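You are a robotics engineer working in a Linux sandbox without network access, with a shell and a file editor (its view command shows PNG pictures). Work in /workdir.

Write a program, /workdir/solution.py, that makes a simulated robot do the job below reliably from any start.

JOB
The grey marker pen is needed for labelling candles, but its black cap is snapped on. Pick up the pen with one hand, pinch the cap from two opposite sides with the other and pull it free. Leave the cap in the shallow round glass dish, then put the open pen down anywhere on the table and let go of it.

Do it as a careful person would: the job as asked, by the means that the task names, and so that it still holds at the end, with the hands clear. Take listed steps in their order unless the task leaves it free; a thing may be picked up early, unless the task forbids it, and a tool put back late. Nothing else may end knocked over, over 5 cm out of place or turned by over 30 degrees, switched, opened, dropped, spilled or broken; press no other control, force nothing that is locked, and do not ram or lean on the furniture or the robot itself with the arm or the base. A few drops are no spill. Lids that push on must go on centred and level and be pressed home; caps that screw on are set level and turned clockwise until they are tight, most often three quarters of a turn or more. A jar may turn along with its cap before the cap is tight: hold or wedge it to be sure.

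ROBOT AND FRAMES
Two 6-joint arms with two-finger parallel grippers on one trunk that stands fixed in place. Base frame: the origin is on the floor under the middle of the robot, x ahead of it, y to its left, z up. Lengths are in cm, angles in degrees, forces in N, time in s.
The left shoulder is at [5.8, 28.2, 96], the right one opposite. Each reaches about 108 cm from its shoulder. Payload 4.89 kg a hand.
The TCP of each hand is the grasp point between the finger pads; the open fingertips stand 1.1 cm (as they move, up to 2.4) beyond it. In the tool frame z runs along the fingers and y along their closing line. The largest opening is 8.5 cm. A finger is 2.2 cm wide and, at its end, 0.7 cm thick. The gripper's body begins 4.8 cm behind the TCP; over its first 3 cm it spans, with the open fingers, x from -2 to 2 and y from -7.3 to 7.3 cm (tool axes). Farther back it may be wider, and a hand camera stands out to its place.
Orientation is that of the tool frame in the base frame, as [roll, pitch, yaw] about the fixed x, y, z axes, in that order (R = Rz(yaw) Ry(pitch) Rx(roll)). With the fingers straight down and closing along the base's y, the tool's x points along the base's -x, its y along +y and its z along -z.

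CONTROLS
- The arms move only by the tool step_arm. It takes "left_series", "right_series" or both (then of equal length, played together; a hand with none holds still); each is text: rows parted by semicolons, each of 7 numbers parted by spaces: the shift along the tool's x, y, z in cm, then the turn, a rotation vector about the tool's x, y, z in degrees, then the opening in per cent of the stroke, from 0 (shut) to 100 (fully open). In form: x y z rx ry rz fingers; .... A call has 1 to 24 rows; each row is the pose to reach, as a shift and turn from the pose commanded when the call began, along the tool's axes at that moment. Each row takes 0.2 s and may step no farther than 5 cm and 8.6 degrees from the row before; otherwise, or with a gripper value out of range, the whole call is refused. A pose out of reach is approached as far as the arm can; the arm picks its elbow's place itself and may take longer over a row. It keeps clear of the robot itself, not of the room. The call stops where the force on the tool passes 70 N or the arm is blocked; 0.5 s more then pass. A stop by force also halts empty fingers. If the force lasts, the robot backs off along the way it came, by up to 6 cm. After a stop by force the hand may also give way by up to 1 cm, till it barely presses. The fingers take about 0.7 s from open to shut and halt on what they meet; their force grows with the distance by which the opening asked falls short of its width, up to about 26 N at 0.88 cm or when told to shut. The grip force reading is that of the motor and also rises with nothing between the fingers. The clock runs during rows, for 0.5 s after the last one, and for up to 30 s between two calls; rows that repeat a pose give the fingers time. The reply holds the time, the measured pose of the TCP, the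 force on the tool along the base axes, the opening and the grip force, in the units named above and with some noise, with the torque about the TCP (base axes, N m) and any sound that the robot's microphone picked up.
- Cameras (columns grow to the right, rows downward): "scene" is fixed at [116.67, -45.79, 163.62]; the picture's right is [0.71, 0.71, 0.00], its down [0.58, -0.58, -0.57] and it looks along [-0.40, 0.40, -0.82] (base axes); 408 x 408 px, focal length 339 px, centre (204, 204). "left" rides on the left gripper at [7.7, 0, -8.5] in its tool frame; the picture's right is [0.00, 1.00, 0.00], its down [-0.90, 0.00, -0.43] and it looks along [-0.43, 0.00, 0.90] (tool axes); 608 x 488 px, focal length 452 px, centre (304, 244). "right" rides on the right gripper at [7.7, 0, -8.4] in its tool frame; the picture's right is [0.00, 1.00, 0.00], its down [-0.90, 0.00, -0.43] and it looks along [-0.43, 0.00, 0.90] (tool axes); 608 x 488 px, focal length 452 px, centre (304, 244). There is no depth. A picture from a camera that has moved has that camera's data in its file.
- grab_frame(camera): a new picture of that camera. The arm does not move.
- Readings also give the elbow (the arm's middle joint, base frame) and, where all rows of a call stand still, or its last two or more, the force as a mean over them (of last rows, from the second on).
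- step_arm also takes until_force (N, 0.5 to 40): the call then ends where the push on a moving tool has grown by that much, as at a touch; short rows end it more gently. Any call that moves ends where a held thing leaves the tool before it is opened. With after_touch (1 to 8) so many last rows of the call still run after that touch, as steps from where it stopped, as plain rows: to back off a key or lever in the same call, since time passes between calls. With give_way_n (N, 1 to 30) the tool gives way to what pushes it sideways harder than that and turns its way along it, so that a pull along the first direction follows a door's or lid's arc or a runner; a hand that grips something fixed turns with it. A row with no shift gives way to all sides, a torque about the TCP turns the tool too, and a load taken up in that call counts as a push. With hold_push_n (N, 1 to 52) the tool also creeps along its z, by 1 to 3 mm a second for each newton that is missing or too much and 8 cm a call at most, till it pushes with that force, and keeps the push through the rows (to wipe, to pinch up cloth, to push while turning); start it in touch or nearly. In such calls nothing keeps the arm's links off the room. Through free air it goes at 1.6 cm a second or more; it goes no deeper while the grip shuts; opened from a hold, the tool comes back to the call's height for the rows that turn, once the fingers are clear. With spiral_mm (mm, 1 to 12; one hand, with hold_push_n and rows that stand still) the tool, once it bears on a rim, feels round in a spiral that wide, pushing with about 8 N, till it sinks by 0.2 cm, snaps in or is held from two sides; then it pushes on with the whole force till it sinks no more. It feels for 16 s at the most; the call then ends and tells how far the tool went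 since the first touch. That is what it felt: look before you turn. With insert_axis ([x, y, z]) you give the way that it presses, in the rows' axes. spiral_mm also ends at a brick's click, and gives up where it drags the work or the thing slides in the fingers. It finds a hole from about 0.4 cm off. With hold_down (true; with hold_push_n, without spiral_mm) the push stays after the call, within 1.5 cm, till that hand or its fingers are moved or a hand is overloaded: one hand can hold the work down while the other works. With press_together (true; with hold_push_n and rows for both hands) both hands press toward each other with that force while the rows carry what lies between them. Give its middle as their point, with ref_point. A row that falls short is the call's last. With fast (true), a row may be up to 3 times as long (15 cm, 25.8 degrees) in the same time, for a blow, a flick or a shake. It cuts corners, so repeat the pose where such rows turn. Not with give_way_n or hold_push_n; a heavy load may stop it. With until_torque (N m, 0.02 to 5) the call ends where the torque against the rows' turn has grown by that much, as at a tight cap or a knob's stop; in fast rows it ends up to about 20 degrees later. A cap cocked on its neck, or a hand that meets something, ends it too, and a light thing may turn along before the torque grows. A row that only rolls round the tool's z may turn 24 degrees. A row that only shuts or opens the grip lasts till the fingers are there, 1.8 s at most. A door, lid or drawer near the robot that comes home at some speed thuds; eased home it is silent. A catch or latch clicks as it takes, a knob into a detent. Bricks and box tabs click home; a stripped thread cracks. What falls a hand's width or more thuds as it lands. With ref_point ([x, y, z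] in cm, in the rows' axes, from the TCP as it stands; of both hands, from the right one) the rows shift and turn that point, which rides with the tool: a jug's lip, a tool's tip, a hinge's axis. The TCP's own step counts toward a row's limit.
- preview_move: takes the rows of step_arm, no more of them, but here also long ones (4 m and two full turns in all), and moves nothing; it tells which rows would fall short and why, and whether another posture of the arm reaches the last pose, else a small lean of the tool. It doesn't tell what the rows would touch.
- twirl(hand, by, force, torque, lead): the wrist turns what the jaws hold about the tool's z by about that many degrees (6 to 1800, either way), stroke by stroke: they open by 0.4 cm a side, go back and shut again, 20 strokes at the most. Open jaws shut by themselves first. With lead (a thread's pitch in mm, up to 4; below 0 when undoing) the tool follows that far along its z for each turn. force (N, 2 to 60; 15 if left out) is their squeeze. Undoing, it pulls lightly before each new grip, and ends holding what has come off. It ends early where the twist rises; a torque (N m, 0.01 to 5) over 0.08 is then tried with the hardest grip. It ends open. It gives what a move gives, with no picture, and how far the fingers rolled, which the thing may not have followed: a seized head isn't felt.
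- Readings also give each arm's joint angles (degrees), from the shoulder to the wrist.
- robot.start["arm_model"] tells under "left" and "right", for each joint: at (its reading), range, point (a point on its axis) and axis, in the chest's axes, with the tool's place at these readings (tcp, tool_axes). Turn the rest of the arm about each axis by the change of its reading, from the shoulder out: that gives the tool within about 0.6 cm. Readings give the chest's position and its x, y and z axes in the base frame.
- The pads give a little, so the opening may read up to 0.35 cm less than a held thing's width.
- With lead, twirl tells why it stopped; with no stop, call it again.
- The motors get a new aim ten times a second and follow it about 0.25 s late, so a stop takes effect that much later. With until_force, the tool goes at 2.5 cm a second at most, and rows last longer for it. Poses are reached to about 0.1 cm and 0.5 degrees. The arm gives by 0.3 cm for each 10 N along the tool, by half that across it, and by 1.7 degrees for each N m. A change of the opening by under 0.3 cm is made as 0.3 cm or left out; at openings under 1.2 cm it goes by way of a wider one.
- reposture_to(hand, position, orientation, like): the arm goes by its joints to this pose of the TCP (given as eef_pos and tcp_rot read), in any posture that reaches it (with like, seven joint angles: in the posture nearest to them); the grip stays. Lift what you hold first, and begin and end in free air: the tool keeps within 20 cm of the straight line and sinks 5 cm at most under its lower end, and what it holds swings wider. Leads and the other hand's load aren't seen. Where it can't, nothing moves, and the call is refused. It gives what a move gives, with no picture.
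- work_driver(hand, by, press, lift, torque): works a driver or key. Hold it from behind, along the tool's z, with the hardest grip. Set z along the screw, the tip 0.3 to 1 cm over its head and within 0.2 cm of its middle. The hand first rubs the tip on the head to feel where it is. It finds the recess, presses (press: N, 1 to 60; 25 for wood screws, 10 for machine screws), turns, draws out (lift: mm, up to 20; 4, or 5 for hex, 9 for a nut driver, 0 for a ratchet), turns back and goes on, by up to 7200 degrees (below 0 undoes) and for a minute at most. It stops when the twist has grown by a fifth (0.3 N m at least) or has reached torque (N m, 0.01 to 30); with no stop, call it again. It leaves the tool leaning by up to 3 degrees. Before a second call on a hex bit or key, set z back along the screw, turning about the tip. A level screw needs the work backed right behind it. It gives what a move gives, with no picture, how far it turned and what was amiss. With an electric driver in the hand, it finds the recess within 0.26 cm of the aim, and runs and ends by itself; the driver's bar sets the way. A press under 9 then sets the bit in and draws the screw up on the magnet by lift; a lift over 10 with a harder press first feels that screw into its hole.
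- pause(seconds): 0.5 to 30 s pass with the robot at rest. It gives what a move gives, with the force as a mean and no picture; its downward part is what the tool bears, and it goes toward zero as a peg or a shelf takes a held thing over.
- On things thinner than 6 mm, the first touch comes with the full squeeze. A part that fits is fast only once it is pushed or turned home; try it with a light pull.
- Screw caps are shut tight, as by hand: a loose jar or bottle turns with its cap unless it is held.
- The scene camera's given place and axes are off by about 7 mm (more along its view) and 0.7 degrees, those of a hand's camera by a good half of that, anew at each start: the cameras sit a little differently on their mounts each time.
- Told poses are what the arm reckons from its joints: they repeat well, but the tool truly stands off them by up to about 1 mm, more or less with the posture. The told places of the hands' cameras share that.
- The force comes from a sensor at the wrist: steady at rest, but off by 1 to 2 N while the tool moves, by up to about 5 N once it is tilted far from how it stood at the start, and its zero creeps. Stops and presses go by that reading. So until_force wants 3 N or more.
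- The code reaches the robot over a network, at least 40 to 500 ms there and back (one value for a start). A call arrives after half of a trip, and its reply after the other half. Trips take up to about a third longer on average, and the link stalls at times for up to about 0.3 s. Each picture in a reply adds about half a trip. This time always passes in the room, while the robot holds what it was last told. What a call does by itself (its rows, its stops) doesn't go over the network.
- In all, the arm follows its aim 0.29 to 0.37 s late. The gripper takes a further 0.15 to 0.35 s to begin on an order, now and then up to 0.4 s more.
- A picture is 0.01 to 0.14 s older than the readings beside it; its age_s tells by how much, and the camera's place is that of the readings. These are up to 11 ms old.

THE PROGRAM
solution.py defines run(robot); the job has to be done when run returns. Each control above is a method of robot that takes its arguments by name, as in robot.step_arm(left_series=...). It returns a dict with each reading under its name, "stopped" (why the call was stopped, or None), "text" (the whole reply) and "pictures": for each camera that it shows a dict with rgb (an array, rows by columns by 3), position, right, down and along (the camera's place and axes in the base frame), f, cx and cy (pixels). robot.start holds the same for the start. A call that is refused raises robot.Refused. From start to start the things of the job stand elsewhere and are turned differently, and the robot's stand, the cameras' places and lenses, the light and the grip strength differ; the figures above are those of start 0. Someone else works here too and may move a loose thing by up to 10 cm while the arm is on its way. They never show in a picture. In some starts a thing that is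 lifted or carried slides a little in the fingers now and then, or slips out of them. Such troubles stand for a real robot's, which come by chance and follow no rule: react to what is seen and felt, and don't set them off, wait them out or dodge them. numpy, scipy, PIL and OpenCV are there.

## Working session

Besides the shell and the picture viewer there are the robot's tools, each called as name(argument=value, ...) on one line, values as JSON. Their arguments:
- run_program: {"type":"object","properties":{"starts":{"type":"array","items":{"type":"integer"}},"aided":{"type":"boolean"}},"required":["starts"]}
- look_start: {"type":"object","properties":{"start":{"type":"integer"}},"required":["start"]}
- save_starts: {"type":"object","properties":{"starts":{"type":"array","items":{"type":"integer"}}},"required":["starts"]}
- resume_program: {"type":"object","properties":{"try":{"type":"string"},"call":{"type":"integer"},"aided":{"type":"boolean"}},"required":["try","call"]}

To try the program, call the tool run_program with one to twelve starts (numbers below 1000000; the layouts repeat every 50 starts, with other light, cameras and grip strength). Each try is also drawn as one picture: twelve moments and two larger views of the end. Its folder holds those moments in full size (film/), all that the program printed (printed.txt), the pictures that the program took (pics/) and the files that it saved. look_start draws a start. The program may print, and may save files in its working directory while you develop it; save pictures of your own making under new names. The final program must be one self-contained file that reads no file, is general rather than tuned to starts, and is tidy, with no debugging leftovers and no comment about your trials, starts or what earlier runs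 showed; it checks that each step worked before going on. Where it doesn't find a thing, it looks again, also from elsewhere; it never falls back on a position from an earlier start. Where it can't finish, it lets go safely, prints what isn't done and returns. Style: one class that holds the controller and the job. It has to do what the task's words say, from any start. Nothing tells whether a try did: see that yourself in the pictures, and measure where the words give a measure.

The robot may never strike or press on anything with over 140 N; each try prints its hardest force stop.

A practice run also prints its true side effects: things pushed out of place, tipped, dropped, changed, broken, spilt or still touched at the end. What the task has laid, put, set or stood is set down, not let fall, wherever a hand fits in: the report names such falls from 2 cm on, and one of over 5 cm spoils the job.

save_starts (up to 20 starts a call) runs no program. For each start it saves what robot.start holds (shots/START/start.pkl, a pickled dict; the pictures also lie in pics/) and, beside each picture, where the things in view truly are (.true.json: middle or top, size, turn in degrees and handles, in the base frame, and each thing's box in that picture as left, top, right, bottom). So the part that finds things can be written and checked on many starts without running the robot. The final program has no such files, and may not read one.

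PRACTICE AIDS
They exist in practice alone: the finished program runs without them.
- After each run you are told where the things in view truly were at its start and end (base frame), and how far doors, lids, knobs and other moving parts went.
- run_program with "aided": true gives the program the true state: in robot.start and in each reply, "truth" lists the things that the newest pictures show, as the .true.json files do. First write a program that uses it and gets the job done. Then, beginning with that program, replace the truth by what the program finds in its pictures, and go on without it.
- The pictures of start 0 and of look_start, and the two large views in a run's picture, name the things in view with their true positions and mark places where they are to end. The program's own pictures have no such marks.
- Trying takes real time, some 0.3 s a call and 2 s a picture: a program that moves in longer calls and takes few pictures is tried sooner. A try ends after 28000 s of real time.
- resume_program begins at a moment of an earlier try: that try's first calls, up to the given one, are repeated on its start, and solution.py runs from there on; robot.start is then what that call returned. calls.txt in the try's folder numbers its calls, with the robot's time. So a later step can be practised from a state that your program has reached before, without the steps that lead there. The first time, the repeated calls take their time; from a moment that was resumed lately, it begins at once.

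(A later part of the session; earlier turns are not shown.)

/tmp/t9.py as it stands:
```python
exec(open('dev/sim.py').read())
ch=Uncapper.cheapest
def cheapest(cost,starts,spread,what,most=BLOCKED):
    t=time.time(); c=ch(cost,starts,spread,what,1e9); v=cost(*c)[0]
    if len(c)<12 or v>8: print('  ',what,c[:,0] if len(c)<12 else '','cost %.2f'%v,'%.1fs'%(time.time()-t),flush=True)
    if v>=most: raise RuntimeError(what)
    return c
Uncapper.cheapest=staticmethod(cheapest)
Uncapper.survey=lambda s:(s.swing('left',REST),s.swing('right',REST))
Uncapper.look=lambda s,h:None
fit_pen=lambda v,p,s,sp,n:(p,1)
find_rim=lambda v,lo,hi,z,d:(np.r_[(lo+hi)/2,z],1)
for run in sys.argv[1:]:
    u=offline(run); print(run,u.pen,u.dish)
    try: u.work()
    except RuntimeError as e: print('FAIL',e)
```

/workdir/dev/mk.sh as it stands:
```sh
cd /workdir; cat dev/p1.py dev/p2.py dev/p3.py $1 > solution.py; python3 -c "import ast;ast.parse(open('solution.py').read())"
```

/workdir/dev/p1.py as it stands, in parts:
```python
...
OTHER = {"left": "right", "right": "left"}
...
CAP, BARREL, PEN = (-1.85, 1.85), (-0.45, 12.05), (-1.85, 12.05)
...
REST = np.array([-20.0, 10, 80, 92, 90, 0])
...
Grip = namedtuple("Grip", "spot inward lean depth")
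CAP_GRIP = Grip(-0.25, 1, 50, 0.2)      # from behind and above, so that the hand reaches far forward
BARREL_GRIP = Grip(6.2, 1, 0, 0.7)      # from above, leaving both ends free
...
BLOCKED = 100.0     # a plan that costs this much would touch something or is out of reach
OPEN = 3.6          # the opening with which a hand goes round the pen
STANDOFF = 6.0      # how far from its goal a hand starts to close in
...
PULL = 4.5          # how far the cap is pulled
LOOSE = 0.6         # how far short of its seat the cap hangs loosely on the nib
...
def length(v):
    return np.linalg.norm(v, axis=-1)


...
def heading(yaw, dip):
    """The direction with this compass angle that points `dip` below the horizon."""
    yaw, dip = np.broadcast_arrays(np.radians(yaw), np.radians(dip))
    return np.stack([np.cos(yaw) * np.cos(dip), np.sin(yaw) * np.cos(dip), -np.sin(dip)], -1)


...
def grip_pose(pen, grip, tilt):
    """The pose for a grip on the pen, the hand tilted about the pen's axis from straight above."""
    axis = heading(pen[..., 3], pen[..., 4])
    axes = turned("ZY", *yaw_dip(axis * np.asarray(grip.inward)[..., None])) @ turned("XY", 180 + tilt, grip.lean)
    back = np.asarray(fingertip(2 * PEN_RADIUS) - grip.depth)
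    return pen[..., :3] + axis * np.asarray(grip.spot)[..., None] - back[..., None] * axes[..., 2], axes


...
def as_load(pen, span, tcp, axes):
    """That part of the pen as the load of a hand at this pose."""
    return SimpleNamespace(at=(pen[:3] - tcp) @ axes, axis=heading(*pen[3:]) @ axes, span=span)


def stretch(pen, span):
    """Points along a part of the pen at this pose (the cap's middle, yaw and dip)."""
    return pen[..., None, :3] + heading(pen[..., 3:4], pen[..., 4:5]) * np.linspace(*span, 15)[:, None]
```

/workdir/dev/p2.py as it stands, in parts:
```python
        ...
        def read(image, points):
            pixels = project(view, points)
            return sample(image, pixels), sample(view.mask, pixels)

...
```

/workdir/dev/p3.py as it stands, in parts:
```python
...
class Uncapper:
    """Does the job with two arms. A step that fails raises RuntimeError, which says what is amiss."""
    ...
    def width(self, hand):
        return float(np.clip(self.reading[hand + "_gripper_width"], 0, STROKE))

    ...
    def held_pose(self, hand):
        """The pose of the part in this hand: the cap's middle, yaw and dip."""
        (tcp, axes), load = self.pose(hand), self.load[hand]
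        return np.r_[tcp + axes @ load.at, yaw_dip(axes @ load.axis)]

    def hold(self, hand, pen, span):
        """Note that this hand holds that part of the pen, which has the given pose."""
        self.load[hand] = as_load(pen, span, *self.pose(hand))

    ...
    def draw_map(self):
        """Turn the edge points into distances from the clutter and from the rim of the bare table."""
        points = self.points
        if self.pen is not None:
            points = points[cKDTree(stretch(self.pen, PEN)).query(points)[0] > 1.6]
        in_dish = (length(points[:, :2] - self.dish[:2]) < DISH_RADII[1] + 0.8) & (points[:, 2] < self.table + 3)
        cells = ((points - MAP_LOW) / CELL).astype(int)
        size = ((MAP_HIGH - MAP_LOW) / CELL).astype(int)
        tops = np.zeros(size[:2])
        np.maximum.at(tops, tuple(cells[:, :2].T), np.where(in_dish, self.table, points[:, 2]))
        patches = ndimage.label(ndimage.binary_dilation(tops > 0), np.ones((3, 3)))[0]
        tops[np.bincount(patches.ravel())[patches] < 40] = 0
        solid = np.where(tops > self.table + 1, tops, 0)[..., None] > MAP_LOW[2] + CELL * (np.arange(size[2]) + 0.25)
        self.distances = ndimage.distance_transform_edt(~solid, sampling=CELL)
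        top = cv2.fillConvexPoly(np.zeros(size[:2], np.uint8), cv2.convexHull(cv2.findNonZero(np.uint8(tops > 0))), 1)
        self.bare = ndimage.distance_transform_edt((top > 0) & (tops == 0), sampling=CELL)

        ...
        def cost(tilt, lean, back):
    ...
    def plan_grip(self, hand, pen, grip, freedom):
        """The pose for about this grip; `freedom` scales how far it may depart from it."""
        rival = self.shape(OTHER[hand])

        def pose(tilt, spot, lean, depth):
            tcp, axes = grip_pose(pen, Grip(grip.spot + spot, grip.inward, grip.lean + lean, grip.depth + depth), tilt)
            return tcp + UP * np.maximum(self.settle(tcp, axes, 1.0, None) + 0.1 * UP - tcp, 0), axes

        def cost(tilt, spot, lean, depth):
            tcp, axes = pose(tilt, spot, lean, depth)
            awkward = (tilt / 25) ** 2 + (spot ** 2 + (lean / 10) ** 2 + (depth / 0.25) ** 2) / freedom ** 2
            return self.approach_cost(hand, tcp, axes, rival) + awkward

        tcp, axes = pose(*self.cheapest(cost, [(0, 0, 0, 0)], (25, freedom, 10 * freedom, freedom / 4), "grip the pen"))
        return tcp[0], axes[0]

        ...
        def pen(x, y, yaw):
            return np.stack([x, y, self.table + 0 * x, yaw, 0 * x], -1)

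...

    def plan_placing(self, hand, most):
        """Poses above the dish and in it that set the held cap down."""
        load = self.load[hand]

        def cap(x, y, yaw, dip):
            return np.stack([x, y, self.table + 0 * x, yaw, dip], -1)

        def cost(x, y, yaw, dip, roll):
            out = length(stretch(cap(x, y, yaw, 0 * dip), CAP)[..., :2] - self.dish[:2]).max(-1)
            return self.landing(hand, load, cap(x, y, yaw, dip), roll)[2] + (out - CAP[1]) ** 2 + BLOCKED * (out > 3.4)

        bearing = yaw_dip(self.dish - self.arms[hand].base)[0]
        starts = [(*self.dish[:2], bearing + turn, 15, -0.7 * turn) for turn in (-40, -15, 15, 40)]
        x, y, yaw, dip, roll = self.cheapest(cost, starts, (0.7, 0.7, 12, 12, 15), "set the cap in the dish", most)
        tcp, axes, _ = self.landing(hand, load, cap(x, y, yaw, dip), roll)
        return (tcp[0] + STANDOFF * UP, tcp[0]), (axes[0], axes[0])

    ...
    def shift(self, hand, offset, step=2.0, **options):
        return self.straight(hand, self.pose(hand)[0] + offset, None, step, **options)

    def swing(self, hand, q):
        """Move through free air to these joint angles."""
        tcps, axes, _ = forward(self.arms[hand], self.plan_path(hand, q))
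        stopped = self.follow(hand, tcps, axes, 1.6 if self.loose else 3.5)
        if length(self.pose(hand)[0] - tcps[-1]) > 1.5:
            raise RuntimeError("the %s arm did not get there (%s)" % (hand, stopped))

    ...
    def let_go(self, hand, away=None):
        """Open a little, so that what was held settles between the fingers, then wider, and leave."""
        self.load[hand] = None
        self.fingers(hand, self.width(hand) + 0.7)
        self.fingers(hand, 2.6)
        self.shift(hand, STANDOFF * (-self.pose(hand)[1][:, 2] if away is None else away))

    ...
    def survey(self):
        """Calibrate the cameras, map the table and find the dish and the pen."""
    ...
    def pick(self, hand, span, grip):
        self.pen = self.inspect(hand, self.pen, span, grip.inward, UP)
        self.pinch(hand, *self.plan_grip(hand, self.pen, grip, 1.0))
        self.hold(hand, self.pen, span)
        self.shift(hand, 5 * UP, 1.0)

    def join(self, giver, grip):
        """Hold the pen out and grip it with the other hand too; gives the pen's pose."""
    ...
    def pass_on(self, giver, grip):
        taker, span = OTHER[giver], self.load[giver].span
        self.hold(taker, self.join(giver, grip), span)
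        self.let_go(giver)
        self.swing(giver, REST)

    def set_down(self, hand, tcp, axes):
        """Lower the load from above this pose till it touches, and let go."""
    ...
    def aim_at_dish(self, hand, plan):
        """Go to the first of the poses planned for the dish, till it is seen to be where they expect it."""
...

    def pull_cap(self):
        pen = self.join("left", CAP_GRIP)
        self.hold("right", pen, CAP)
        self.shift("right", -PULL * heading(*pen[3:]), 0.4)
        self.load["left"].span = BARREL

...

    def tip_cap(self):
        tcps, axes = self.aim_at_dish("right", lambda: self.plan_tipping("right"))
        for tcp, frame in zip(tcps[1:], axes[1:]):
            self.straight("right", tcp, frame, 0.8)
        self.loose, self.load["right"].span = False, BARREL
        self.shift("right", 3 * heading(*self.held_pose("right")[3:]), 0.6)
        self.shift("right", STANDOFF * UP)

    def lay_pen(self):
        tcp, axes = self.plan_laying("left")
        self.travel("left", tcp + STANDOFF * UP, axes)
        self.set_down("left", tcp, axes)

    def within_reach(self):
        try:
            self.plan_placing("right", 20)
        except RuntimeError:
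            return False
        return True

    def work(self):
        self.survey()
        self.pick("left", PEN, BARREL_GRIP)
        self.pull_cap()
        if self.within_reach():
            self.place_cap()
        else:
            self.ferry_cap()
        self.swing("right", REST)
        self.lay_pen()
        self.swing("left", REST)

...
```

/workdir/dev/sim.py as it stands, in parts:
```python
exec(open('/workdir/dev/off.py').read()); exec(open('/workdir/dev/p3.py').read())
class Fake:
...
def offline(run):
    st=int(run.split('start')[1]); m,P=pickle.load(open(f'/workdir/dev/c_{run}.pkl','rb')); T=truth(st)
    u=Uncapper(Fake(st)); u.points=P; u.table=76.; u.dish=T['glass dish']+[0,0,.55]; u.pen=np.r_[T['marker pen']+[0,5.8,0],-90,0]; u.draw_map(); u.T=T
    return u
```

```bash
cd /workdir; cat > /tmp/a5.py <<'E'
exec(open('dev/sim.py').read())
ims=[]
for run in ['013_start13','012_start17','012_start1','013_start0','011_start15','012_start8']:
    u=offline(run); P=u.points; c=u.pen[:3]+[0,-5,0]; P=P[(np.abs(P[:,:2]-c[:2])<9).all(1)]; P=P[np.argsort(P[:,2])]
    im=np.zeros((360,360,3),np.uint8); far=cKDTree(stretch(u.pen,PEN)).query(P)[0]>1.6
    col=cv2.applyColorMap(np.clip((P[:,2]-80)*32,0,255).astype(np.uint8)[:,None],cv2.COLORMAP_TURBO)[:,0]
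    for p,k,f in zip(P,col,far):
        if f: cv2.circle(im,(int(180-(p[1]-c[1])*20),int(180-(p[0]-c[0])*20)),1,tuple(int(x) for x in k),-1)
    ims.append(im)
cv2.imwrite('/tmp/m.png',np.vstack([np.hstack(ims[:3]),np.hstack(ims[3:])]))
E
python3 /tmp/a5.py
```

```text
(no output)
```

View /tmp/m.png

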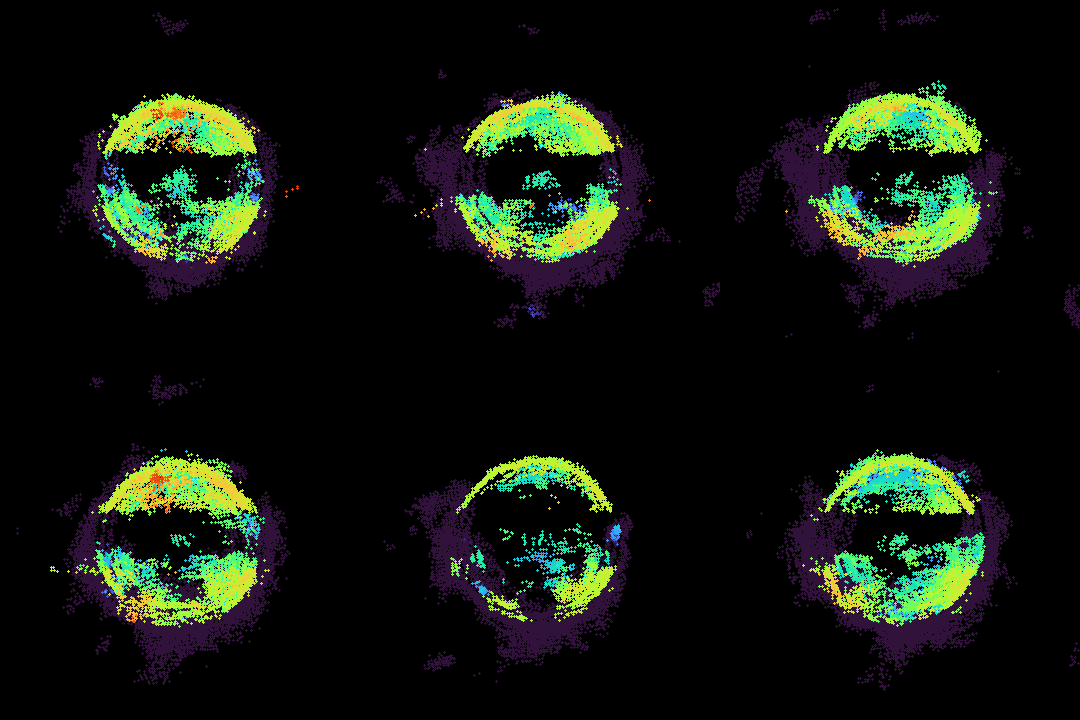

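```bash
cd /workdir; python3 - <<'E'
s=open('dev/p1.py').read()
old=s[s.index("CAP_GRIP ="):s.index("\nBLOCKED")]
s=s.replace(old,'''REAR_GRIP = Grip(10.6, -1, 0, 0.9)      # from above at either end, to pick the pen up
TIP_GRIP = Grip(-0.45, 1, 0, 0.9)
BARREL_GRIP = Grip(5.0, -1, -10, 0.7)   # from above, in the middle
CAP_GRIP = Grip(-0.25, 1, 50, 0.2)      # from behind and above, so that the hand reaches far forward
END_GRIP = Grip(10.3, -1, 95, 0)        # from behind, so that the pen lengthens the fingers
''').replace("OPEN = 3.6 ","OPEN = 3.2 ")
open('dev/p1.py','w').write(s)
s=open('dev/p3.py').read()
old=s[s.index("    def pull_cap"):s.index("    def tip_cap")]
s=s.replace(old,'''    def holder(self, span):
        return next((hand for hand, load in self.load.items() if load and load.span == span), None)

    def pull_cap(self, near):
        """Pick the pen up, join the other hand, and pull the cap with the hand that has it."""
        self.pick("left", PEN, REAR_GRIP if near else TIP_GRIP)
        pen = self.join("left", CAP_GRIP if near else END_GRIP)
        hand = "right" if near else "left"
        self.hold(hand, pen, CAP)
        self.hold(OTHER[hand], pen, BARREL)
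        self.shift(hand, -PULL * heading(*pen[3:]), 0.4)

    def place_cap(self):
        self.shift("right", -3 * heading(*self.held_pose("right")[3:]))
        tcps, axes = self.aim_at_dish("right", lambda: self.plan_placing("right", self.load["right"], BLOCKED))
        self.set_down("right", tcps[1], axes[1])
        self.swing("right", REST)

    def ferry_cap(self):
        """For a dish beyond the fingers' reach: hang the cap loosely on the nib and tip it off there."""
        self.shift("left", (PULL - LOOSE) * heading(*self.held_pose("right")[3:]), 0.4)
        self.loose, self.load["right"].span = True, (CAP[0] - LOOSE, BARREL[1])
        self.let_go("left")
        self.swing("left", REST)
        self.tip_cap()
        self.pass_on("right", BARREL_GRIP)

''')
old=s[s.index("    def within_reach"):s.index("\n\ndef run")]
s=s.replace(old,'''    def within_reach(self):
        try:
            self.plan_placing("right", as_load(np.zeros(5), CAP, *grip_pose(np.zeros(5), CAP_GRIP, 0)), 14)
        except RuntimeError:
            return False
        return True

    def work(self):
        self.survey()
        near = self.within_reach()
        self.pull_cap(near)
        if near:
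            self.place_cap()
        else:
            self.ferry_cap()
        self.lay_pen()
        self.swing("left", REST)
''')
s=s.replace('''    def plan_placing(self, hand, most):
        """Poses above the dish and in it that set the held cap down."""
        load = self.load[hand]

''','''    def plan_placing(self, hand, load, most):
        """Poses above the dish and in it that set the held cap down."""
''')
s=s.replace("(spot ** 2 + (lean / 10) ** 2 + (depth / 0.25) ** 2) / freedom ** 2","((spot / 0.35) ** 2 + (lean / 15) ** 2 + (depth / 0.25) ** 2) / freedom ** 2").replace("(25, freedom, 10 * freedom, freedom / 4)","(25, freedom / 3, 15 * freedom, freedom / 4)").replace("(tilt / 25) ** 2 + ((spot","(tilt / 40) ** 2 + ((spot")
open('dev/p3.py','w').write(s)
E
(python3 /tmp/t9.py 013_start13 012_start17 012_start1 > /tmp/o1 2>&1 &  python3 /tmp/t9.py 013_start0 011_start15 012_start8 > /tmp/o2 2>&1; wait); cat /tmp/o1 /tmp/o2
```

```text
013_start13 [ 92.   8.  85. -90.   0.] [105.   -24.9   77.25]
   set the cap in the dish [103.9  -26.26 -39.01  33.37  14.57] cost 9.41 1.3s
   look at the pen [-41.84  25.84   9.3 ] cost 2.65 0.3s
   grip the pen [-18.08   0.16  -2.64  -0.04] cost 3.40 0.3s
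   pass the pen [ 78.33  21.99  79.6  -17.46  -0.18 -29.27   2.25] cost 5.76 2.4s
   look at the pen [12.26 41.03  9.03] cost 2.73 0.3s
   grip the pen [ 9.4  -0.    0.01 -0.  ] cost 0.51 0.3s
   set the cap in the dish [103.91 -26.25 -38.9   33.33  14.57] cost 8.98 1.7s
   lay the pen down [ 80.97  27.86 -49.46  -0.01] cost 1.53 1.2s
012_start17 [ 97.   8.  85. -90.   0.] [110.   -24.8   77.25]
   set the cap in the dish [108.47 -25.57 -63.34  53.47  66.28] cost 5.76 1.3s
   look at the pen [-50.75  24.31   9.56] cost 3.48 0.3s
   grip the pen [-29.5   -0.14  -0.55  -0.11] cost 5.23 0.4s
   pass the pen [ 84.79  15.74  80.68  54.67  -0.35 -55.41   4.41] cost 5.82 2.5s
   look at the pen [12.9  33.1   9.06] cost 2.35 0.4s
   grip the pen [ 3.12 -0.   -0.01 -0.  ] cost 0.33 0.3s
   set the cap in the dish [109.89 -25.54  27.55  11.48 -24.64] cost 5.85 1.5s
   lay the pen down [85.25 16.24 90.   -0.  ] cost 1.52 1.2s
012_start1 [102.   8.  85. -90.   0.] [117.8   -1.2   77.25]
   set the cap in the dish [104.52  -4.42  35.8   12.4  -52.83] cost 313.30 1.4s
   look at the pen [26.05 34.93  9.14] cost 1.11 0.3s
   grip the pen [30.57 -0.32  4.22 -0.08] cost 7.45 0.3s
   pass the pen [  95.54   24.87   93.5  -124.74   -6.82   22.78   -8.26] cost 7.18 2.5s
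   look at the pen [ 0.65 43.84  9.19] cost 2.28 0.4s
   grip the pen [-9.18  0.   -0.08  0.  ] cost 0.67 0.3s
   tip the cap into the dish [118.09  -0.99  10.13  10.83   9.27  33.4    1.28] cost 14.54 2.1s
   pass the pen [  89.49   11.08   96.06 -152.25    0.17  -52.36  -41.97] cost 170.12 2.5s
FAIL pass the pen
013_start0 [ 97.  13.  85. -90.   0.] [117.   -17.2   77.25]
   set the cap in the dish [112.42 -20.89 -51.13  39.96  75.81] cost 133.69 1.5s
   look at the pen [15.7  35.11  9.05] cost 0.74 0.4s
   grip the pen [ 4.65 -0.23 19.09 -0.51] cost 11.28 0.3s
   pass the pen [  91.68   28.98   94.83 -138.01   -5.01   31.78    9.51] cost 7.43 2.5s
   look at the pen [-11.62  37.18   9.02] cost 1.60 0.4s
   grip the pen [-10.37   0.    -0.12   0.  ] cost 0.85 0.3s
   tip the cap into the dish [117.43 -17.14  15.69   3.73   8.51  29.9    0.18] cost 3.81 2.0s
   pass the pen [ 63.54  14.41 107.29 210.68   2.85 -92.76  -1.4 ] cost 166.96 2.7s
FAIL pass the pen
011_start15 [102.   8.  85. -90.   0.] [115.   -24.9   77.25]
   set the cap in the dish [113.3  -26.09 -53.98  49.44  78.33] cost 7.38 1.6s
   look at the pen [-60.83  18.9   10.01] cost 5.69 0.3s
   grip the pen [-44.28   0.09  -4.47  -0.03] cost 3.45 0.3s
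   pass the pen [ 89.48  16.33  79.2   47.91  -0.85 -28.49   0.51] cost 6.37 2.7s
   look at the pen [ 3.01 36.14  9.36] cost 2.36 0.3s
   grip the pen [ 9.88 -0.    0.03 -0.  ] cost 0.62 0.4s
   set the cap in the dish [113.52 -24.36  36.86   6.17 -29.02] cost 7.41 1.7s
   lay the pen down [89.75 18.1  90.    0.  ] cost 1.65 1.1s
012_start8 [102.   3.  85. -90.   0.] [122.1  -25.    77.25]
   set the cap in the dish [114.25 -28.98 -46.05  44.48  80.15] cost 169.05 1.3s
   look at the pen [28.18 34.97  9.19] cost 1.22 0.3s
   grip the pen [28.28 -0.31 12.47 -0.14] cost 4.98 0.3s
   pass the pen [  95.52   18.39   93.66 -124.74   -6.99   27.16   -7.79] cost 7.22 2.5s
   look at the pen [-11.34  36.79   9.03] cost 1.47 0.4s
   grip the pen [-8.82  0.   -0.09 -0.  ] cost 0.74 0.3s
   tip the cap into the dish [122.6  -24.91  22.99   0.07   8.05  28.59   0.1 ] cost 3.36 1.7s
   pass the pen [ 79.88  16.94  92.95 219.24  -5.39 -90.81  -3.62] cost 165.45 2.4s
FAIL pass the pen
```

```bash
cd /workdir; python3 - <<'E'
s=open('dev/p1.py').read()
s=s.replace("Grip(5.0, -1, -10, 0.7) ","Grip(5.0, 1, 10, 0.7)   ")
open('dev/p1.py','w').write(s)
s=open('dev/p3.py').read()
s=s.replace('''            points = points[cKDTree(stretch(self.pen, PEN)).query(points)[0] > 1.6]
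''','''            halo = np.where(points[:, 2] > self.pen[2] - 0.3, 3.0, 1.7)
            points = points[cKDTree(stretch(self.pen, PEN)).query(points)[0] > halo]
''')
s=s.replace('''            out = length(stretch(cap(x, y, yaw, 0 * dip), CAP)[..., :2] - self.dish[:2]).max(-1)
''','''            toppling = heading(yaw, 0) * (CAP[1] * np.sign(dip) * (np.cos(np.radians(dip)) - 1))[:, None]
            out = length((stretch(cap(x, y, yaw, 0 * dip), CAP) + toppling[:, None] - self.dish)[..., :2]).max(-1)
''')
open('dev/p3.py','w').write(s)
E
(python3 /tmp/t9.py 013_start13 012_start1 > /tmp/o1 2>&1 &  python3 /tmp/t9.py 013_start0 012_start8 > /tmp/o2 2>&1; wait); cat /tmp/o1 /tmp/o2
cat > dev/dbg.py <<'E'


import pickle, time, traceback
np.set_printoptions(precision=2, suppress=True, linewidth=170)
class Spy:
    def __init__(s, robot): s.r = robot; s.start = robot.start; s.Refused = robot.Refused; s.T = {}; s.n = 0; s.t = 0; s.seen = {}
    def grab_frame(s, **k):
        r = s.r.grab_frame(**k); s.n += 1
        for t in r.get('truth', []):
            c = np.array(t['centre']); old = s.T.get(t['name']); mine = t['name'] in ('marker pen', 'marker cap', 'glass dish')
            if (old is None and mine) or (old is not None and length(old - c) > .25):
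                print('      truth', s.n, t['name'], c, t.get('yaw'), t.get('tilt'), '' if mine else 'MOVED from %s' % old); s.T[t['name']] = c
            s.T.setdefault(t['name'], c); s.seen[t['name']] = c
        return r
    def __getattr__(s, name):
        def call(**k):
            r = getattr(s.r, name)(**k); s.n += 1; s.t = r['time_s']; h = 'left' if 'left_series' in k else 'right'
            extra = [l[:110] for l in r['text'].split('\n') if not l.startswith(('left_', 'right_', 'chest', 'time_s', 'stopped')) and 'joints allow' not in l]
            if r['stopped'] or extra: print('    >>', s.n, h, str(r['stopped'])[:70], extra, r[h + '_eef_pos'], 'F', r[h + '_contact_force'], 'w', r['left_gripper_width'], r['right_gripper_width'])
            return r
        return call
def trace(name):
    f = getattr(Uncapper, name)
    def g(s, *a, **k):
        print('[%d t=%.0f] %s' % (s.robot.n, s.robot.t, name), *[x for x in a if isinstance(x, (str, int))]); r = f(s, *a, **k)
        if name == 'survey':
            print('  table %.2f' % s.table, 'dish', s.dish); pickle.dump((s.mounts, s.points.astype(np.float32), s.table, s.dish, s.pen), open('survey.pkl', 'wb'))
        if name in ('pinch',): print('  w', s.width('left'), s.width('right'), 'F', s.reading['left_contact_force'], s.reading['right_contact_force'])
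        return r
    setattr(Uncapper, name, g)
for n in 'survey pick join pinch set_down let_go place_cap ferry_cap tip_cap lay_pen recover find_again cap_in_dish'.split():
    if hasattr(Uncapper, n): trace(n)
_ch = Uncapper.cheapest
def cheapest(cost, starts, spread, what, most=BLOCKED):
    c = _ch(cost, starts, spread, what, 1e9); v = cost(*c)[0]
    if len(c) < 12 and not what.startswith('look') or v > 8: print('  plan', what, c[:, 0] if len(c) < 12 else '', 'cost %.1f' % v)
    if v >= most: raise RuntimeError("there is no room or reach to " + what)
    return c
Uncapper.cheapest = staticmethod(cheapest)
def shown(f):
    def g(*a, **k):
        r = f(*a, **k); print('  ', f.__name__, r[0], '%.2f' % r[1]); return r
    return g
find_rim, find_part = shown(find_rim), shown(find_part)
_ins = Uncapper.inspect
def inspect(s, hand, pen, span, *a):
    global fit_pen
    keep = fit_pen
    def fit(views, *b):
        r = keep(views, *b); T = s.robot.seen; err = ''
        if 'marker pen' in T and span != CAP:
            ax = heading(*r[0][3:]); e = r[0][:3] + 5.7 * ax - T['marker pen']; err = 'err pen along %.2f across %.2f' % (e @ ax, length(e - ax * (e @ ax)))
        if 'marker cap' in T and span != BARREL: err += ' cap %s' % (r[0][:3] + heading(*r[0][3:]) * (span[0] - CAP[0]) - T['marker cap'])
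        print('   fit', r[0], 'moved', np.r_[r[0][:3] - pen[:3], (r[0][3:] - pen[3:] + 180) % 360 - 180], '%.2f' % r[1], err)
        return r
    fit_pen = fit
    try: return _ins(s, hand, pen, span, *a)
    finally: fit_pen = keep
Uncapper.inspect = inspect
_run = run
def run(robot):
    spy = Spy(robot)
    try: _run(spy)
    except Exception: print(traceback.format_exc()[-500:])
    print('end'); spy.grab_frame(camera='scene')
E
sh dev/mk.sh dev/dbg.py
```

```text
013_start13 [ 92.   8.  85. -90.   0.] [105.   -24.9   77.25]
   set the cap in the dish [104.16 -26.45 -37.84  32.48  13.82] cost 9.18 1.3s
   look at the pen [-41.84  25.84   9.3 ] cost 2.65 0.3s
   grip the pen [-20.01   0.15  -1.29  -0.02] cost 2.21 0.3s
   pass the pen [ 78.16  22.18  79.59 -17.05  -0.32 -30.3    2.8 ] cost 5.56 2.7s
   look at the pen [10.51 39.76  9.22] cost 2.61 0.3s
   grip the pen [ 7.87 -0.    0.   -0.  ] cost 0.47 0.3s
   set the cap in the dish [104.16 -26.45 -37.73  32.43  13.79] cost 8.74 1.7s
   lay the pen down [ 80.35  26.4  -86.98  -0.  ] cost 1.60 1.2s
012_start1 [102.   8.  85. -90.   0.] [117.8   -1.2   77.25]
   set the cap in the dish [106.72  -3.08  67.91  43.7  -69.79] cost 423.29 1.3s
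   look at the pen [26.05 34.93  9.14] cost 1.11 0.3s
   grip the pen [26.51 -0.26  7.21 -0.07] cost 3.53 0.3s
   pass the pen [  95.37   24.8    93.54 -124.55   -6.71   22.71   -8.22] cost 7.19 2.7s
   look at the pen [-11.28  43.33   9.05] cost 1.95 0.3s
   grip the pen [-9.21  0.   -0.09 -0.  ] cost 0.66 0.3s
   tip the cap into the dish [118.12  -1.01  10.    10.99   9.24  33.29   1.32] cost 14.27 2.0s
   pass the pen [  92.05   27.53   94.12 -118.01   -5.57   11.04    8.3 ] cost 8.59 2.6s
   look at the pen [29.69 32.74  8.93] cost 1.54 0.3s
   grip the pen [ 8.3  -0.    0.01 -0.  ] cost 0.33 0.3s
   lay the pen down [ 90.75  26.29 -92.37   0.  ] cost 1.29 1.1s
013_start0 [ 97.  13.  85. -90.   0.] [117.   -17.2   77.25]
   set the cap in the dish [112.5  -21.25 -52.05  39.87  75.97] cost 134.43 1.3s
   look at the pen [15.7  35.11  9.05] cost 0.74 0.3s
   grip the pen [10.13 -0.47  1.55 -0.24] cost 6.41 0.3s
   pass the pen [  92.1    27.96   94.53 -141.42   -5.58   16.55   -9.37] cost 7.39 2.8s
   look at the pen [-16.55  46.53   9.04] cost 2.62 0.3s
   grip the pen [-10.39   0.    -0.08  -0.  ] cost 0.64 0.3s
   tip the cap into the dish [117.44 -17.14  15.69   3.73   8.52  29.93   0.17] cost 3.82 1.8s
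   pass the pen [ 89.31  31.44  94.78 225.99  -4.82  11.84   6.67] cost 8.39 2.6s
   look at the pen [34.31 27.98  8.63] cost 2.13 0.3s
   grip the pen [ 6.33 -0.    0.    0.  ] cost 0.34 0.3s
   lay the pen down [  90.62   29.43 -119.35   -0.  ] cost 1.35 1.1s
012_start8 [102.   3.  85. -90.   0.] [122.1  -25.    77.25]
   set the cap in the dish [114.27 -28.96 -45.99  41.5   77.7 ] cost 172.84 1.4s
   look at the pen [28.18 34.97  9.19] cost 1.22 0.3s
   grip the pen [28.23 -0.3  12.34 -0.15] cost 4.85 0.3s
   pass the pen [  95.57   18.21   93.74 -124.98   -6.94   27.59   -7.8 ] cost 7.23 2.6s
   look at the pen [-11.75  36.99   9.02] cost 1.47 0.5s
   grip the pen [-8.88  0.   -0.09 -0.  ] cost 0.73 0.3s
   tip the cap into the dish [122.6  -24.91  22.99   0.07   8.05  28.6    0.1 ] cost 3.36 1.8s
   pass the pen [  92.25   21.4    94.15 -118.98   -5.9    10.66   10.01] cost 8.75 2.3s
   look at the pen [29.82 32.88  8.95] cost 1.56 0.3s
   grip the pen [10.1  -0.    0.01 -0.  ] cost 0.35 0.3s
   lay the pen down [ 90.73  21.66 -90.74  -0.  ] cost 1.27 1.0s
```

run_program(starts=[13,0,17,8], aided=true)

```text
start 13: the program ran to its end; ended at 236 s after 139 calls; force stops 0; side effects: none; picture: runs/018_start13/film.png
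truly, at the start (base frame, cm): marker pen middle [92.0, 2.2, 85.0], turned 0.0 degrees; glass dish middle [105.0, -24.9, 76.7], turned -90.0 degrees; round scale tare key middle [76.4, -27.7, 77.8], slid to -0.0 (shut 0.0, open 0.1); round scale power key middle [76.2, -36.2, 77.8], slid to -0.0 (shut 0.0, open 0.1); round scale middle [82.7, -32.1, 76.9], turned -92.0 degrees; tall steel jug middle [85.7, -13.6, 82.1], turned -29.0 degrees; marker cap middle [91.9, 8.0, 85.0], turned 0.0 degrees
truly, at the end (base frame, cm): marker pen middle [81.2, 21.5, 76.5], turned 5.0 degrees; glass dish middle [105.0, -24.9, 76.7], turned -90.0 degrees; shallow plastic cup middle [76.8, -57.1, 77.1], turned -90.0 degrees; round scale power key middle [76.2, -36.2, 77.8], slid to -0.0 (shut 0.0, open 0.1); small steel jug middle [86.1, -54.2, 81.1], turned 67.0 degrees; round scale tare key middle [76.4, -27.7, 77.8], slid to -0.0 (shut 0.0, open 0.1); round scale middle [82.7, -32.1, 76.9], turned -92.0 degrees; wick holder middle [99.6, -53.8, 86.5], turned -128.0 degrees
truly, parts that move: round scale tare key slides from 0 (shut) to 1 (open) mm: -0 at the start, -0 to -0 on the way, -0 at the end; round scale power key slides from 0 (shut) to 1 (open) mm: -0 at the start, -0 to -0 on the way, -0 at the end; thermometer trigger slides from 0 (shut) to 5 (open) mm: -0 at the start, -0 to -0 on the way, -0 at the end
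]
      truth 77 wick holder [ 99.6 -53.8  86.5] -128.0 0 MOVED from [100.6 -14.7  86.5]
   find_rim [104.98 -24.89  77.22] 0.65
   find_part [ 91.86   7.93  85.15 -89.48  -0.  ] 0.76
  table 76.08 dish [104.98 -24.89  77.22]
  plan set the cap in the dish [104.53 -26.   -90.52  53.73  37.38] cost 7.0
[95 t=109] pick left
      truth 99 wick holder [100.6 -14.7  86.5] -78.0 0 MOVED from [ 99.6 -53.8  86.5]
      truth 99 white candle jar [111.4  13.5  81.1] -90.0 0 MOVED from [ 99.1 -54.4  81.1]
      truth 99 card stand [118.5 -11.7  77.7] -90.0 0 MOVED from [ 97.  -29.8  77.7]
      truth 101 card stand [ 97.  -29.8  77.7] -34.0 0 MOVED from [118.5 -11.7  77.7]
   fit [ 91.78   8.1   85.25 -89.36   0.4 ] moved [-0.07  0.18  0.1   0.13  0.4 ] 0.86 err pen along -0.21 across 0.26 cap [-0.12  0.1   0.25]
  plan grip the pen [-13.76   0.37  -5.68  -0.15] cost 4.8
[101 t=149] pinch left
  w 1.04 8.5 F [-0.2, 0.7, -0.3] [0.3, -0.1, -0.4]
[106 t=160] join left
  plan pass the pen [ 78.49  20.88  79.66 -18.52   0.15 -25.86   1.07] cost 6.4
      truth 111 marker pen [84.  18.9 79.5] 72.0 90 
      truth 111 marker cap [78.5 20.6 79.5] 72.0 90 
      truth 111 card stand [118.5 -11.7  77.7] -90.0 0 MOVED from [ 97.  -29.8  77.7]
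   fit [ 78.93  20.63  79.33 -18.74  -0.95] moved [ 0.47 -0.23 -0.35 -0.32 -0.9 ] 0.78 err pen along 0.34 across 0.08 cap [ 0.43  0.03 -0.17]
  plan grip the pen [12.93 -0.    0.   -0.  ] cost 0.9
[113 t=178] pinch right
  w 1.04 1.27 F [1.3, 1.2, 1.0] [-1.1, -1.3, 0.6]
    >> 118 right None ['heard: pop'] [72.74, 22.41, 80.57] F [0.0, -1.1, 0.7] w 1.04 1.27
[118 t=190] place_cap
  plan set the cap in the dish [104.38 -26.16 -39.28  32.9   16.95] cost 7.2
      truth 122 marker cap [104.1 -26.   84. ] 58.0 56 
      truth 122 card stand [ 97.  -29.8  77.7] -34.0 0 MOVED from [118.5 -11.7  77.7]
      truth 122 card stand [118.5 -11.7  77.7] -90.0 0 MOVED from [ 97.  -29.8  77.7]
   find_rim [105.01 -24.83  77.22] 0.58
[122 t=200] set_down right
    >> 124 right stopped in row 8 (right hand): the force on the tool changed by as muc [] [103.34, -25.98, 79.81] F [0.6, -0.2, 1.6] w 1.04 1.27
[125 t=206] let_go right
[130 t=217] lay_pen
  plan lay the pen down [ 80.48  26.91 -82.9   -0.  ] cost 1.4
[131 t=222] set_down left
    >> 133 left stopped in row 8 (left hand): the force on the tool changed by as much [] [81.81, 16.77, 78.55] F [-0.1, 0.4, 1.2] w 1.04 2.65
[134 t=227] let_go left
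end
      truth 139 marker pen [81.2 21.5 76.5] 5.0 90

start 0: the program ran to its end; ended at 309 s after 156 calls; force stops 0; side effects: none; picture: runs/018_start0/film.png
truly, at the start (base frame, cm): marker pen middle [97.0, 7.2, 85.0], turned 0.0 degrees; glass dish middle [117.0, -17.2, 76.7], turned -83.0 degrees; round scale tare key middle [81.4, -22.7, 77.8], slid to -0.0 (shut 0.0, open 0.1); round scale power key middle [81.2, -31.2, 77.8], slid to -0.0 (shut 0.0, open 0.1)
truly, at the end (base frame, cm): marker pen middle [88.1, 23.9, 76.5], turned -32.0 degrees; glass dish middle [117.0, -17.2, 76.7], turned -83.0 degrees; bar spoon middle [92.1, -43.9, 88.8], turned -116.0 degrees; shallow plastic cup middle [81.8, -52.1, 77.1], turned -90.0 degrees; small steel jug middle [91.1, -49.2, 81.1], turned 67.0 degrees; round scale power key middle [81.2, -31.2, 77.8], slid to -0.0 (shut 0.0, open 0.1)
truly, parts that move: round scale tare key slides from 0 (shut) to 1 (open) mm: -0 at the start, -0 to -0 on the way, -0 at the end; round scale power key slides from 0 (shut) to 1 (open) mm: -0 at the start, -0 to -0 on the way, -0 at the end; thermometer trigger slides from 0 (shut) to 5 (open) mm: -0 at the start, -0 to -0 on the way, -0 at the end
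14  40.25  74.11] cost 136.4
[95 t=131] pick left
      truth 98 white candle jar [116.4  18.5  81.1] -90.0 0 MOVED from [104.1 -49.4  81.1]
   fit [ 96.88  12.72  85.15 -90.     0.14] moved [ 0.16 -0.29  0.09 -0.94  0.13] 0.76 err pen along 0.18 across 0.19 cap [-0.02 -0.28  0.15]
  plan grip the pen [11.32 -0.27  8.12 -0.16] cost 3.9
[100 t=169] pinch left
  w 1.33 8.5 F [0.0, 0.0, 0.7] [-0.1, -0.8, -0.5]
[105 t=181] join left
  plan pass the pen [  91.48   29.18   95.48 -127.41   -4.29   14.81    9.14] cost 7.2
      truth 110 marker pen [88.2 24.7 95.7] -35.0 94 
      truth 110 marker cap [91.7 29.4 95.2] -35.0 94 
   fit [  91.8    29.61   95.97 -126.78    0.72] moved [0.37 0.41 0.58 0.5  5.  ] 0.85 err pen along -0.39 across 0.20 cap [0.1  0.21 0.77]
  plan grip the pen [-45.63  -0.    -1.53   0.  ] cost 4.3
[112 t=197] pinch right
  w 1.33 1.05 F [0.7, -0.3, 0.3] [-5.0, -1.7, -1.1]
    >> 117 left None ['heard: pop'] [94.45, 33.97, 96.97] F [-0.2, -0.2, 0.6] w 1.33 0.99
[117 t=215] ferry_cap
[118 t=218] let_go left
    >> 119 left None ['heard: thud'] [92.04, 30.88, 96.95] F [0.2, -0.1, 0.4] w 2.01 0.99
[123 t=230] tip_cap
  plan tip the cap into the dish [117.42 -17.05  14.88   3.92   8.25  29.28   0.22] cost 3.7
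      truth 126 marker pen [109.7 -19.1  87.4] -81.0 113 
      truth 126 wick holder [119.2 -28.8  85.6] -116.0 0 MOVED from [105.6  -9.7  86.5]
      truth 126 wick [119.1 -28.8  84.4] -90.0 0 MOVED from [105.5  -9.5  84.5]
   find_rim [117.15 -17.06  77.18] 0.29
[132 t=255] join right
  plan pass the pen [ 89.86  29.73  93.86 233.93  -5.33  11.13   5.57] cost 8.2
      truth 136 marker pen [86.3 24.8 94.1] -38.0 99 
      truth 136 marker cap [95.1 32.7 76.6] -3.0 90 
      truth 136 wick holder [105.6  -9.7  86.5] -78.0 0 MOVED from [119.2 -28.8  85.6]
      truth 136 wick [105.5  -9.5  84.5] -90.0 0 MOVED from [119.1 -28.8  84.4]
   fit [  89.63   29.45   93.17 -126.67  -10.31] moved [-0.19 -0.27 -0.58 -0.58 -4.73] 0.83 err pen along -0.10 across 0.15
  plan grip the pen [ 8.06  0.    0.   -0.  ] cost 0.3
[138 t=269] pinch left
  w 0.99 0.99 F [1.2, -1.0, 1.0] [-4.6, -0.4, -0.7]
[142 t=278] let_go right
[147 t=290] lay_pen
  plan lay the pen down [  91.2    28.69 -122.34    0.  ] cost 1.4
[148 t=293] set_down left
    >> 150 left stopped in row 7 (left hand): the force on the tool changed by as much [] [88.7, 24.77, 78.61] F [0.0, -0.2, 1.7] w 0.99 2.6
[151 t=299] let_go left
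end
      truth 156 marker pen [88.1 23.9 76.5] -32.0 90

start 17: the program ran to its end; ended at 263 s after 138 calls; force stops 0; side effects: none; picture: runs/018_start17/film.png
truly, at the start (base frame, cm): marker pen middle [97.0, 2.2, 85.0], turned 0.0 degrees; glass dish middle [110.0, -24.8, 76.7], turned -90.0 degrees; round scale tare key middle [81.4, -27.7, 77.8], slid to -0.0 (shut 0.0, open 0.1); round scale power key middle [81.2, -36.2, 77.8], slid to -0.0 (shut 0.0, open 0.1)
truly, at the end (base frame, cm): marker pen middle [85.6, 22.5, 76.5], turned 5.0 degrees; glass dish middle [110.0, -24.8, 76.7], turned -90.0 degrees; bar spoon middle [92.1, -48.8, 88.8], turned -116.0 degrees; shallow plastic cup middle [81.9, -57.1, 77.1], turned -90.0 degrees; round scale power key middle [81.2, -36.2, 77.8], slid to -0.0 (shut 0.0, open 0.1); small steel jug middle [91.1, -54.2, 81.1], turned 67.0 degrees
truly, parts that move: round scale tare key slides from 0 (shut) to 1 (open) mm: -0 at the start, -0 to -0 on the way, -0 at the end; round scale power key slides from 0 (shut) to 1 (open) mm: -0 at the start, -0 to -0 on the way, -0 at the end; thermometer trigger slides from 0 (shut) to 5 (open) mm: -0 at the start, -0 to -0 on the way, -0 at the end
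.7 -62.3  78.7]
      truth 46 dried flower [102.3 -63.5  78.7] -12.0 0 MOVED from [101.1 -64.   78.7]
      truth 46 dried flower [101.1 -62.3  77.6] -61.0 0 MOVED from [102.3 -63.5  78.7]
      truth 46 dried flower [100.6 -63.5  77.6] -121.0 0 MOVED from [101.1 -62.3  77.6]
      truth 73 wick holder [105.6 -14.7  86.5] -78.0 0 MOVED from [104.6 -53.8  86.5]
   find_rim [110.08 -24.82  77.34] 0.59
   find_part [ 96.9    8.01  85.09 -89.39   0.01] 0.77
  table 76.15 dish [110.08 -24.82  77.34]
  plan set the cap in the dish [109.26 -25.99 -69.49  55.98  66.96] cost 6.2
[95 t=128] pick left
      truth 99 wick [105.5 -14.5  84.5] -90.0 0 MOVED from [104.2 -54.3  84.2]
      truth 99 white candle jar [116.4  13.5  81.1] -90.0 0 MOVED from [104.1 -54.3  81.1]
   fit [ 96.72   8.1   85.18 -89.76   0.14] moved [-0.18  0.09  0.09 -0.37  0.13] 0.88 err pen along -0.20 across 0.31 cap [-0.18  0.1   0.18]
  plan grip the pen [-30.81   0.11  -1.22  -0.03] cost 2.5
[101 t=168] pinch left
  w 1.05 8.5 F [0.8, 0.4, 0.4] [-0.2, 0.5, 0.2]
[106 t=180] join left
  plan pass the pen [  83.04   20.74   79.51 -362.21   -0.84  -30.46    2.81] cost 5.7
      truth 111 marker pen [88.9 20.4 79.5] 87.0 90 
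      truth 111 marker cap [83.1 20.6 79.5] 87.0 90 
   fit [83.4  20.63 79.69 -2.57  0.29] moved [ 0.39 -0.08  0.14 -0.46  0.74] 0.81 err pen along 0.19 across 0.26 cap [0.3  0.03 0.19]
  plan grip the pen [10.31 -0.    0.01 -0.  ] cost 0.5
[113 t=201] pinch right
  w 1.05 1.11 F [0.0, -0.6, -0.9] [-1.4, 1.9, 1.1]
    >> 118 right None ['heard: pop'] [77.0, 20.63, 81.14] F [-1.3, 2.6, 0.5] w 1.0 1.11
[118 t=213] place_cap
  plan set the cap in the dish [109.28 -25.97 -69.1   55.25  66.67] cost 6.2
      truth 122 marker cap [109.2 -25.8  84.4] 11.0 35 
      truth 122 wick holder [119.3 -33.8  85.6] -116.0 0 MOVED from [105.6 -14.7  86.5]
      truth 122 wick [119.1 -33.8  84.4] -90.0 0 MOVED from [105.5 -14.5  84.5]
   find_rim [110.08 -24.73  77.34] 0.42
[122 t=226] set_down right
    >> 124 right stopped in row 8 (right hand): the force on the tool changed by as muc [] [107.85, -25.79, 79.98] F [-1.1, 2.0, 1.5] w 1.0 1.11
[125 t=232] let_go right
[129 t=242] lay_pen
  plan lay the pen down [ 84.91  27.91 -84.95   0.  ] cost 1.5
[130 t=247] set_down left
    >> 132 left stopped in row 8 (left hand): the force on the tool changed by as much [] [85.94, 17.77, 78.44] F [0.3, -0.2, 1.4] w 1.0 2.59
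[133 t=253] let_go left
end
      truth 138 marker pen [85.6 22.5 76.5] 5.0 90

start 8: the program ran to its end; ended at 288 s after 156 calls; force stops 0; side effects: none; picture: runs/018_start8/film.png
truly, at the start (base frame, cm): marker pen middle [102.0, -2.8, 85.0], turned 0.0 degrees; glass dish middle [122.1, -25.0, 76.7], turned 1.0 degrees; round scale tare key middle [86.4, -32.7, 77.8], slid to -0.0 (shut 0.0, open 0.1); round scale power key middle [86.2, -41.2, 77.8], slid to -0.0 (shut 0.0, open 0.1)
truly, at the end (base frame, cm): marker pen middle [90.3, 16.6, 76.5], turned 0.0 degrees; glass dish middle [122.1, -25.0, 76.7], turned 1.0 degrees; bar spoon middle [97.1, -53.9, 88.8], turned -116.0 degrees; round scale power key middle [86.2, -41.2, 77.8], slid to -0.0 (shut 0.0, open 0.1)
truly, parts that move: round scale tare key slides from 0 (shut) to 1 (open) mm: -0 at the start, -0 to -0 on the way, -0 at the end; round scale power key slides from 0 (shut) to 1 (open) mm: -0 at the start, -0 to -0 on the way, -0 at the end; thermometer trigger slides from 0 (shut) to 5 (open) mm: -0 at the start, -0 to -0 on the way, -0 at the end
28.5 -16.7  77.7] -90.0 0 MOVED from [107.  -34.8  77.7]
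   fit [102.14   2.73  84.78 -89.96  -0.01] moved [ 0.32 -0.27 -0.45 -0.93  0.  ] 0.87 err pen along 0.17 across 0.26 cap [ 0.24 -0.27 -0.22]
  plan grip the pen [25.96 -0.48 17.2  -0.25] cost 7.9
[100 t=149] pinch left
  w 1.31 8.5 F [-0.3, -0.2, 0.4] [0.2, 0.5, 0.1]
[105 t=159] join left
  plan pass the pen [  95.35   17.8    93.75 -135.26   -6.56   37.13   -8.62] cost 7.4
      truth 109 marker pen [91.5 14.  94.7] -41.0 97 
      truth 109 marker cap [95.6 18.1 94. ] -41.0 97 
   fit [  95.78   18.27   94.43 -135.13   -3.11] moved [0.39 0.42 0.61 0.29 3.7 ] 0.84 err pen along -0.35 across 0.06 cap [0.28 0.17 0.43]
  plan grip the pen [-12.78   0.    -0.91   0.  ] cost 1.9
[111 t=174] pinch right
  w 1.31 0.99 F [-0.4, -0.9, 0.8] [0.7, -4.3, -1.4]
    >> 116 left None ['heard: pop'] [99.04, 22.85, 94.72] F [-0.4, -0.9, 0.9] w 1.31 0.99
[116 t=189] ferry_cap
[117 t=192] let_go left
[122 t=205] tip_cap
  plan tip the cap into the dish [122.63 -24.97  22.27   0.19   8.6   29.73   0.06] cost 3.7
      truth 126 marker pen [115.  -28.1  87.8] -59.0 113 
      truth 126 wick [110.5 -19.5  84.5] -90.0 0 MOVED from [109.2 -59.4  84.2]
      truth 126 marker cap [120.4 -25.8  85. ] -59.0 125 
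      truth 126 card stand [107.  -34.8  77.7] -34.0 0 MOVED from [128.5 -16.7  77.7]
      truth 126 wick holder [124.2 -38.8  85.6] -116.0 0 MOVED from [110.6 -19.7  86.5]
      truth 126 wick [124.1 -38.8  84.4] -90.0 0 MOVED from [110.5 -19.5  84.5]
   find_rim [122.07 -25.04  77.09] 0.28
[132 t=232] join right
  plan pass the pen [  91.55   21.64   93.38 -125.98   -5.98   11.9     9.56] cost 8.9
      truth 136 marker pen [87.9 16.7 94. ] -30.0 100 
      truth 136 wick holder [110.6 -19.7  86.5] -78.0 0 MOVED from [124.2 -38.8  85.6]
      truth 136 wick [110.5 -19.5  84.5] -90.0 0 MOVED from [124.1 -38.8  84.4]
   fit [  91.32   21.26   93.   -127.28  -10.2 ] moved [-0.06 -0.4  -0.4  -1.59 -4.14] 0.87 err pen along -0.08 across 0.05
  plan grip the pen [11.77  0.    0.    0.  ] cost 0.3
[138 t=248] pinch left
  w 0.99 0.96 F [-0.2, -0.6, 0.9] [0.5, -4.2, -1.1]
[142 t=256] let_go right
[147 t=271] lay_pen
  plan lay the pen down [ 90.25  22.41 -90.    -0.  ] cost 1.3
[148 t=275] set_down left
    >> 150 left stopped in row 6 (left hand): the force on the tool changed by as much [] [90.35, 17.76, 78.62] F [-0.3, 0.0, 1.2] w 0.96 2.56
[151 t=280] let_go left
end
      truth 156 marker pen [90.3 16.6 76.5] 0.0 90
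```

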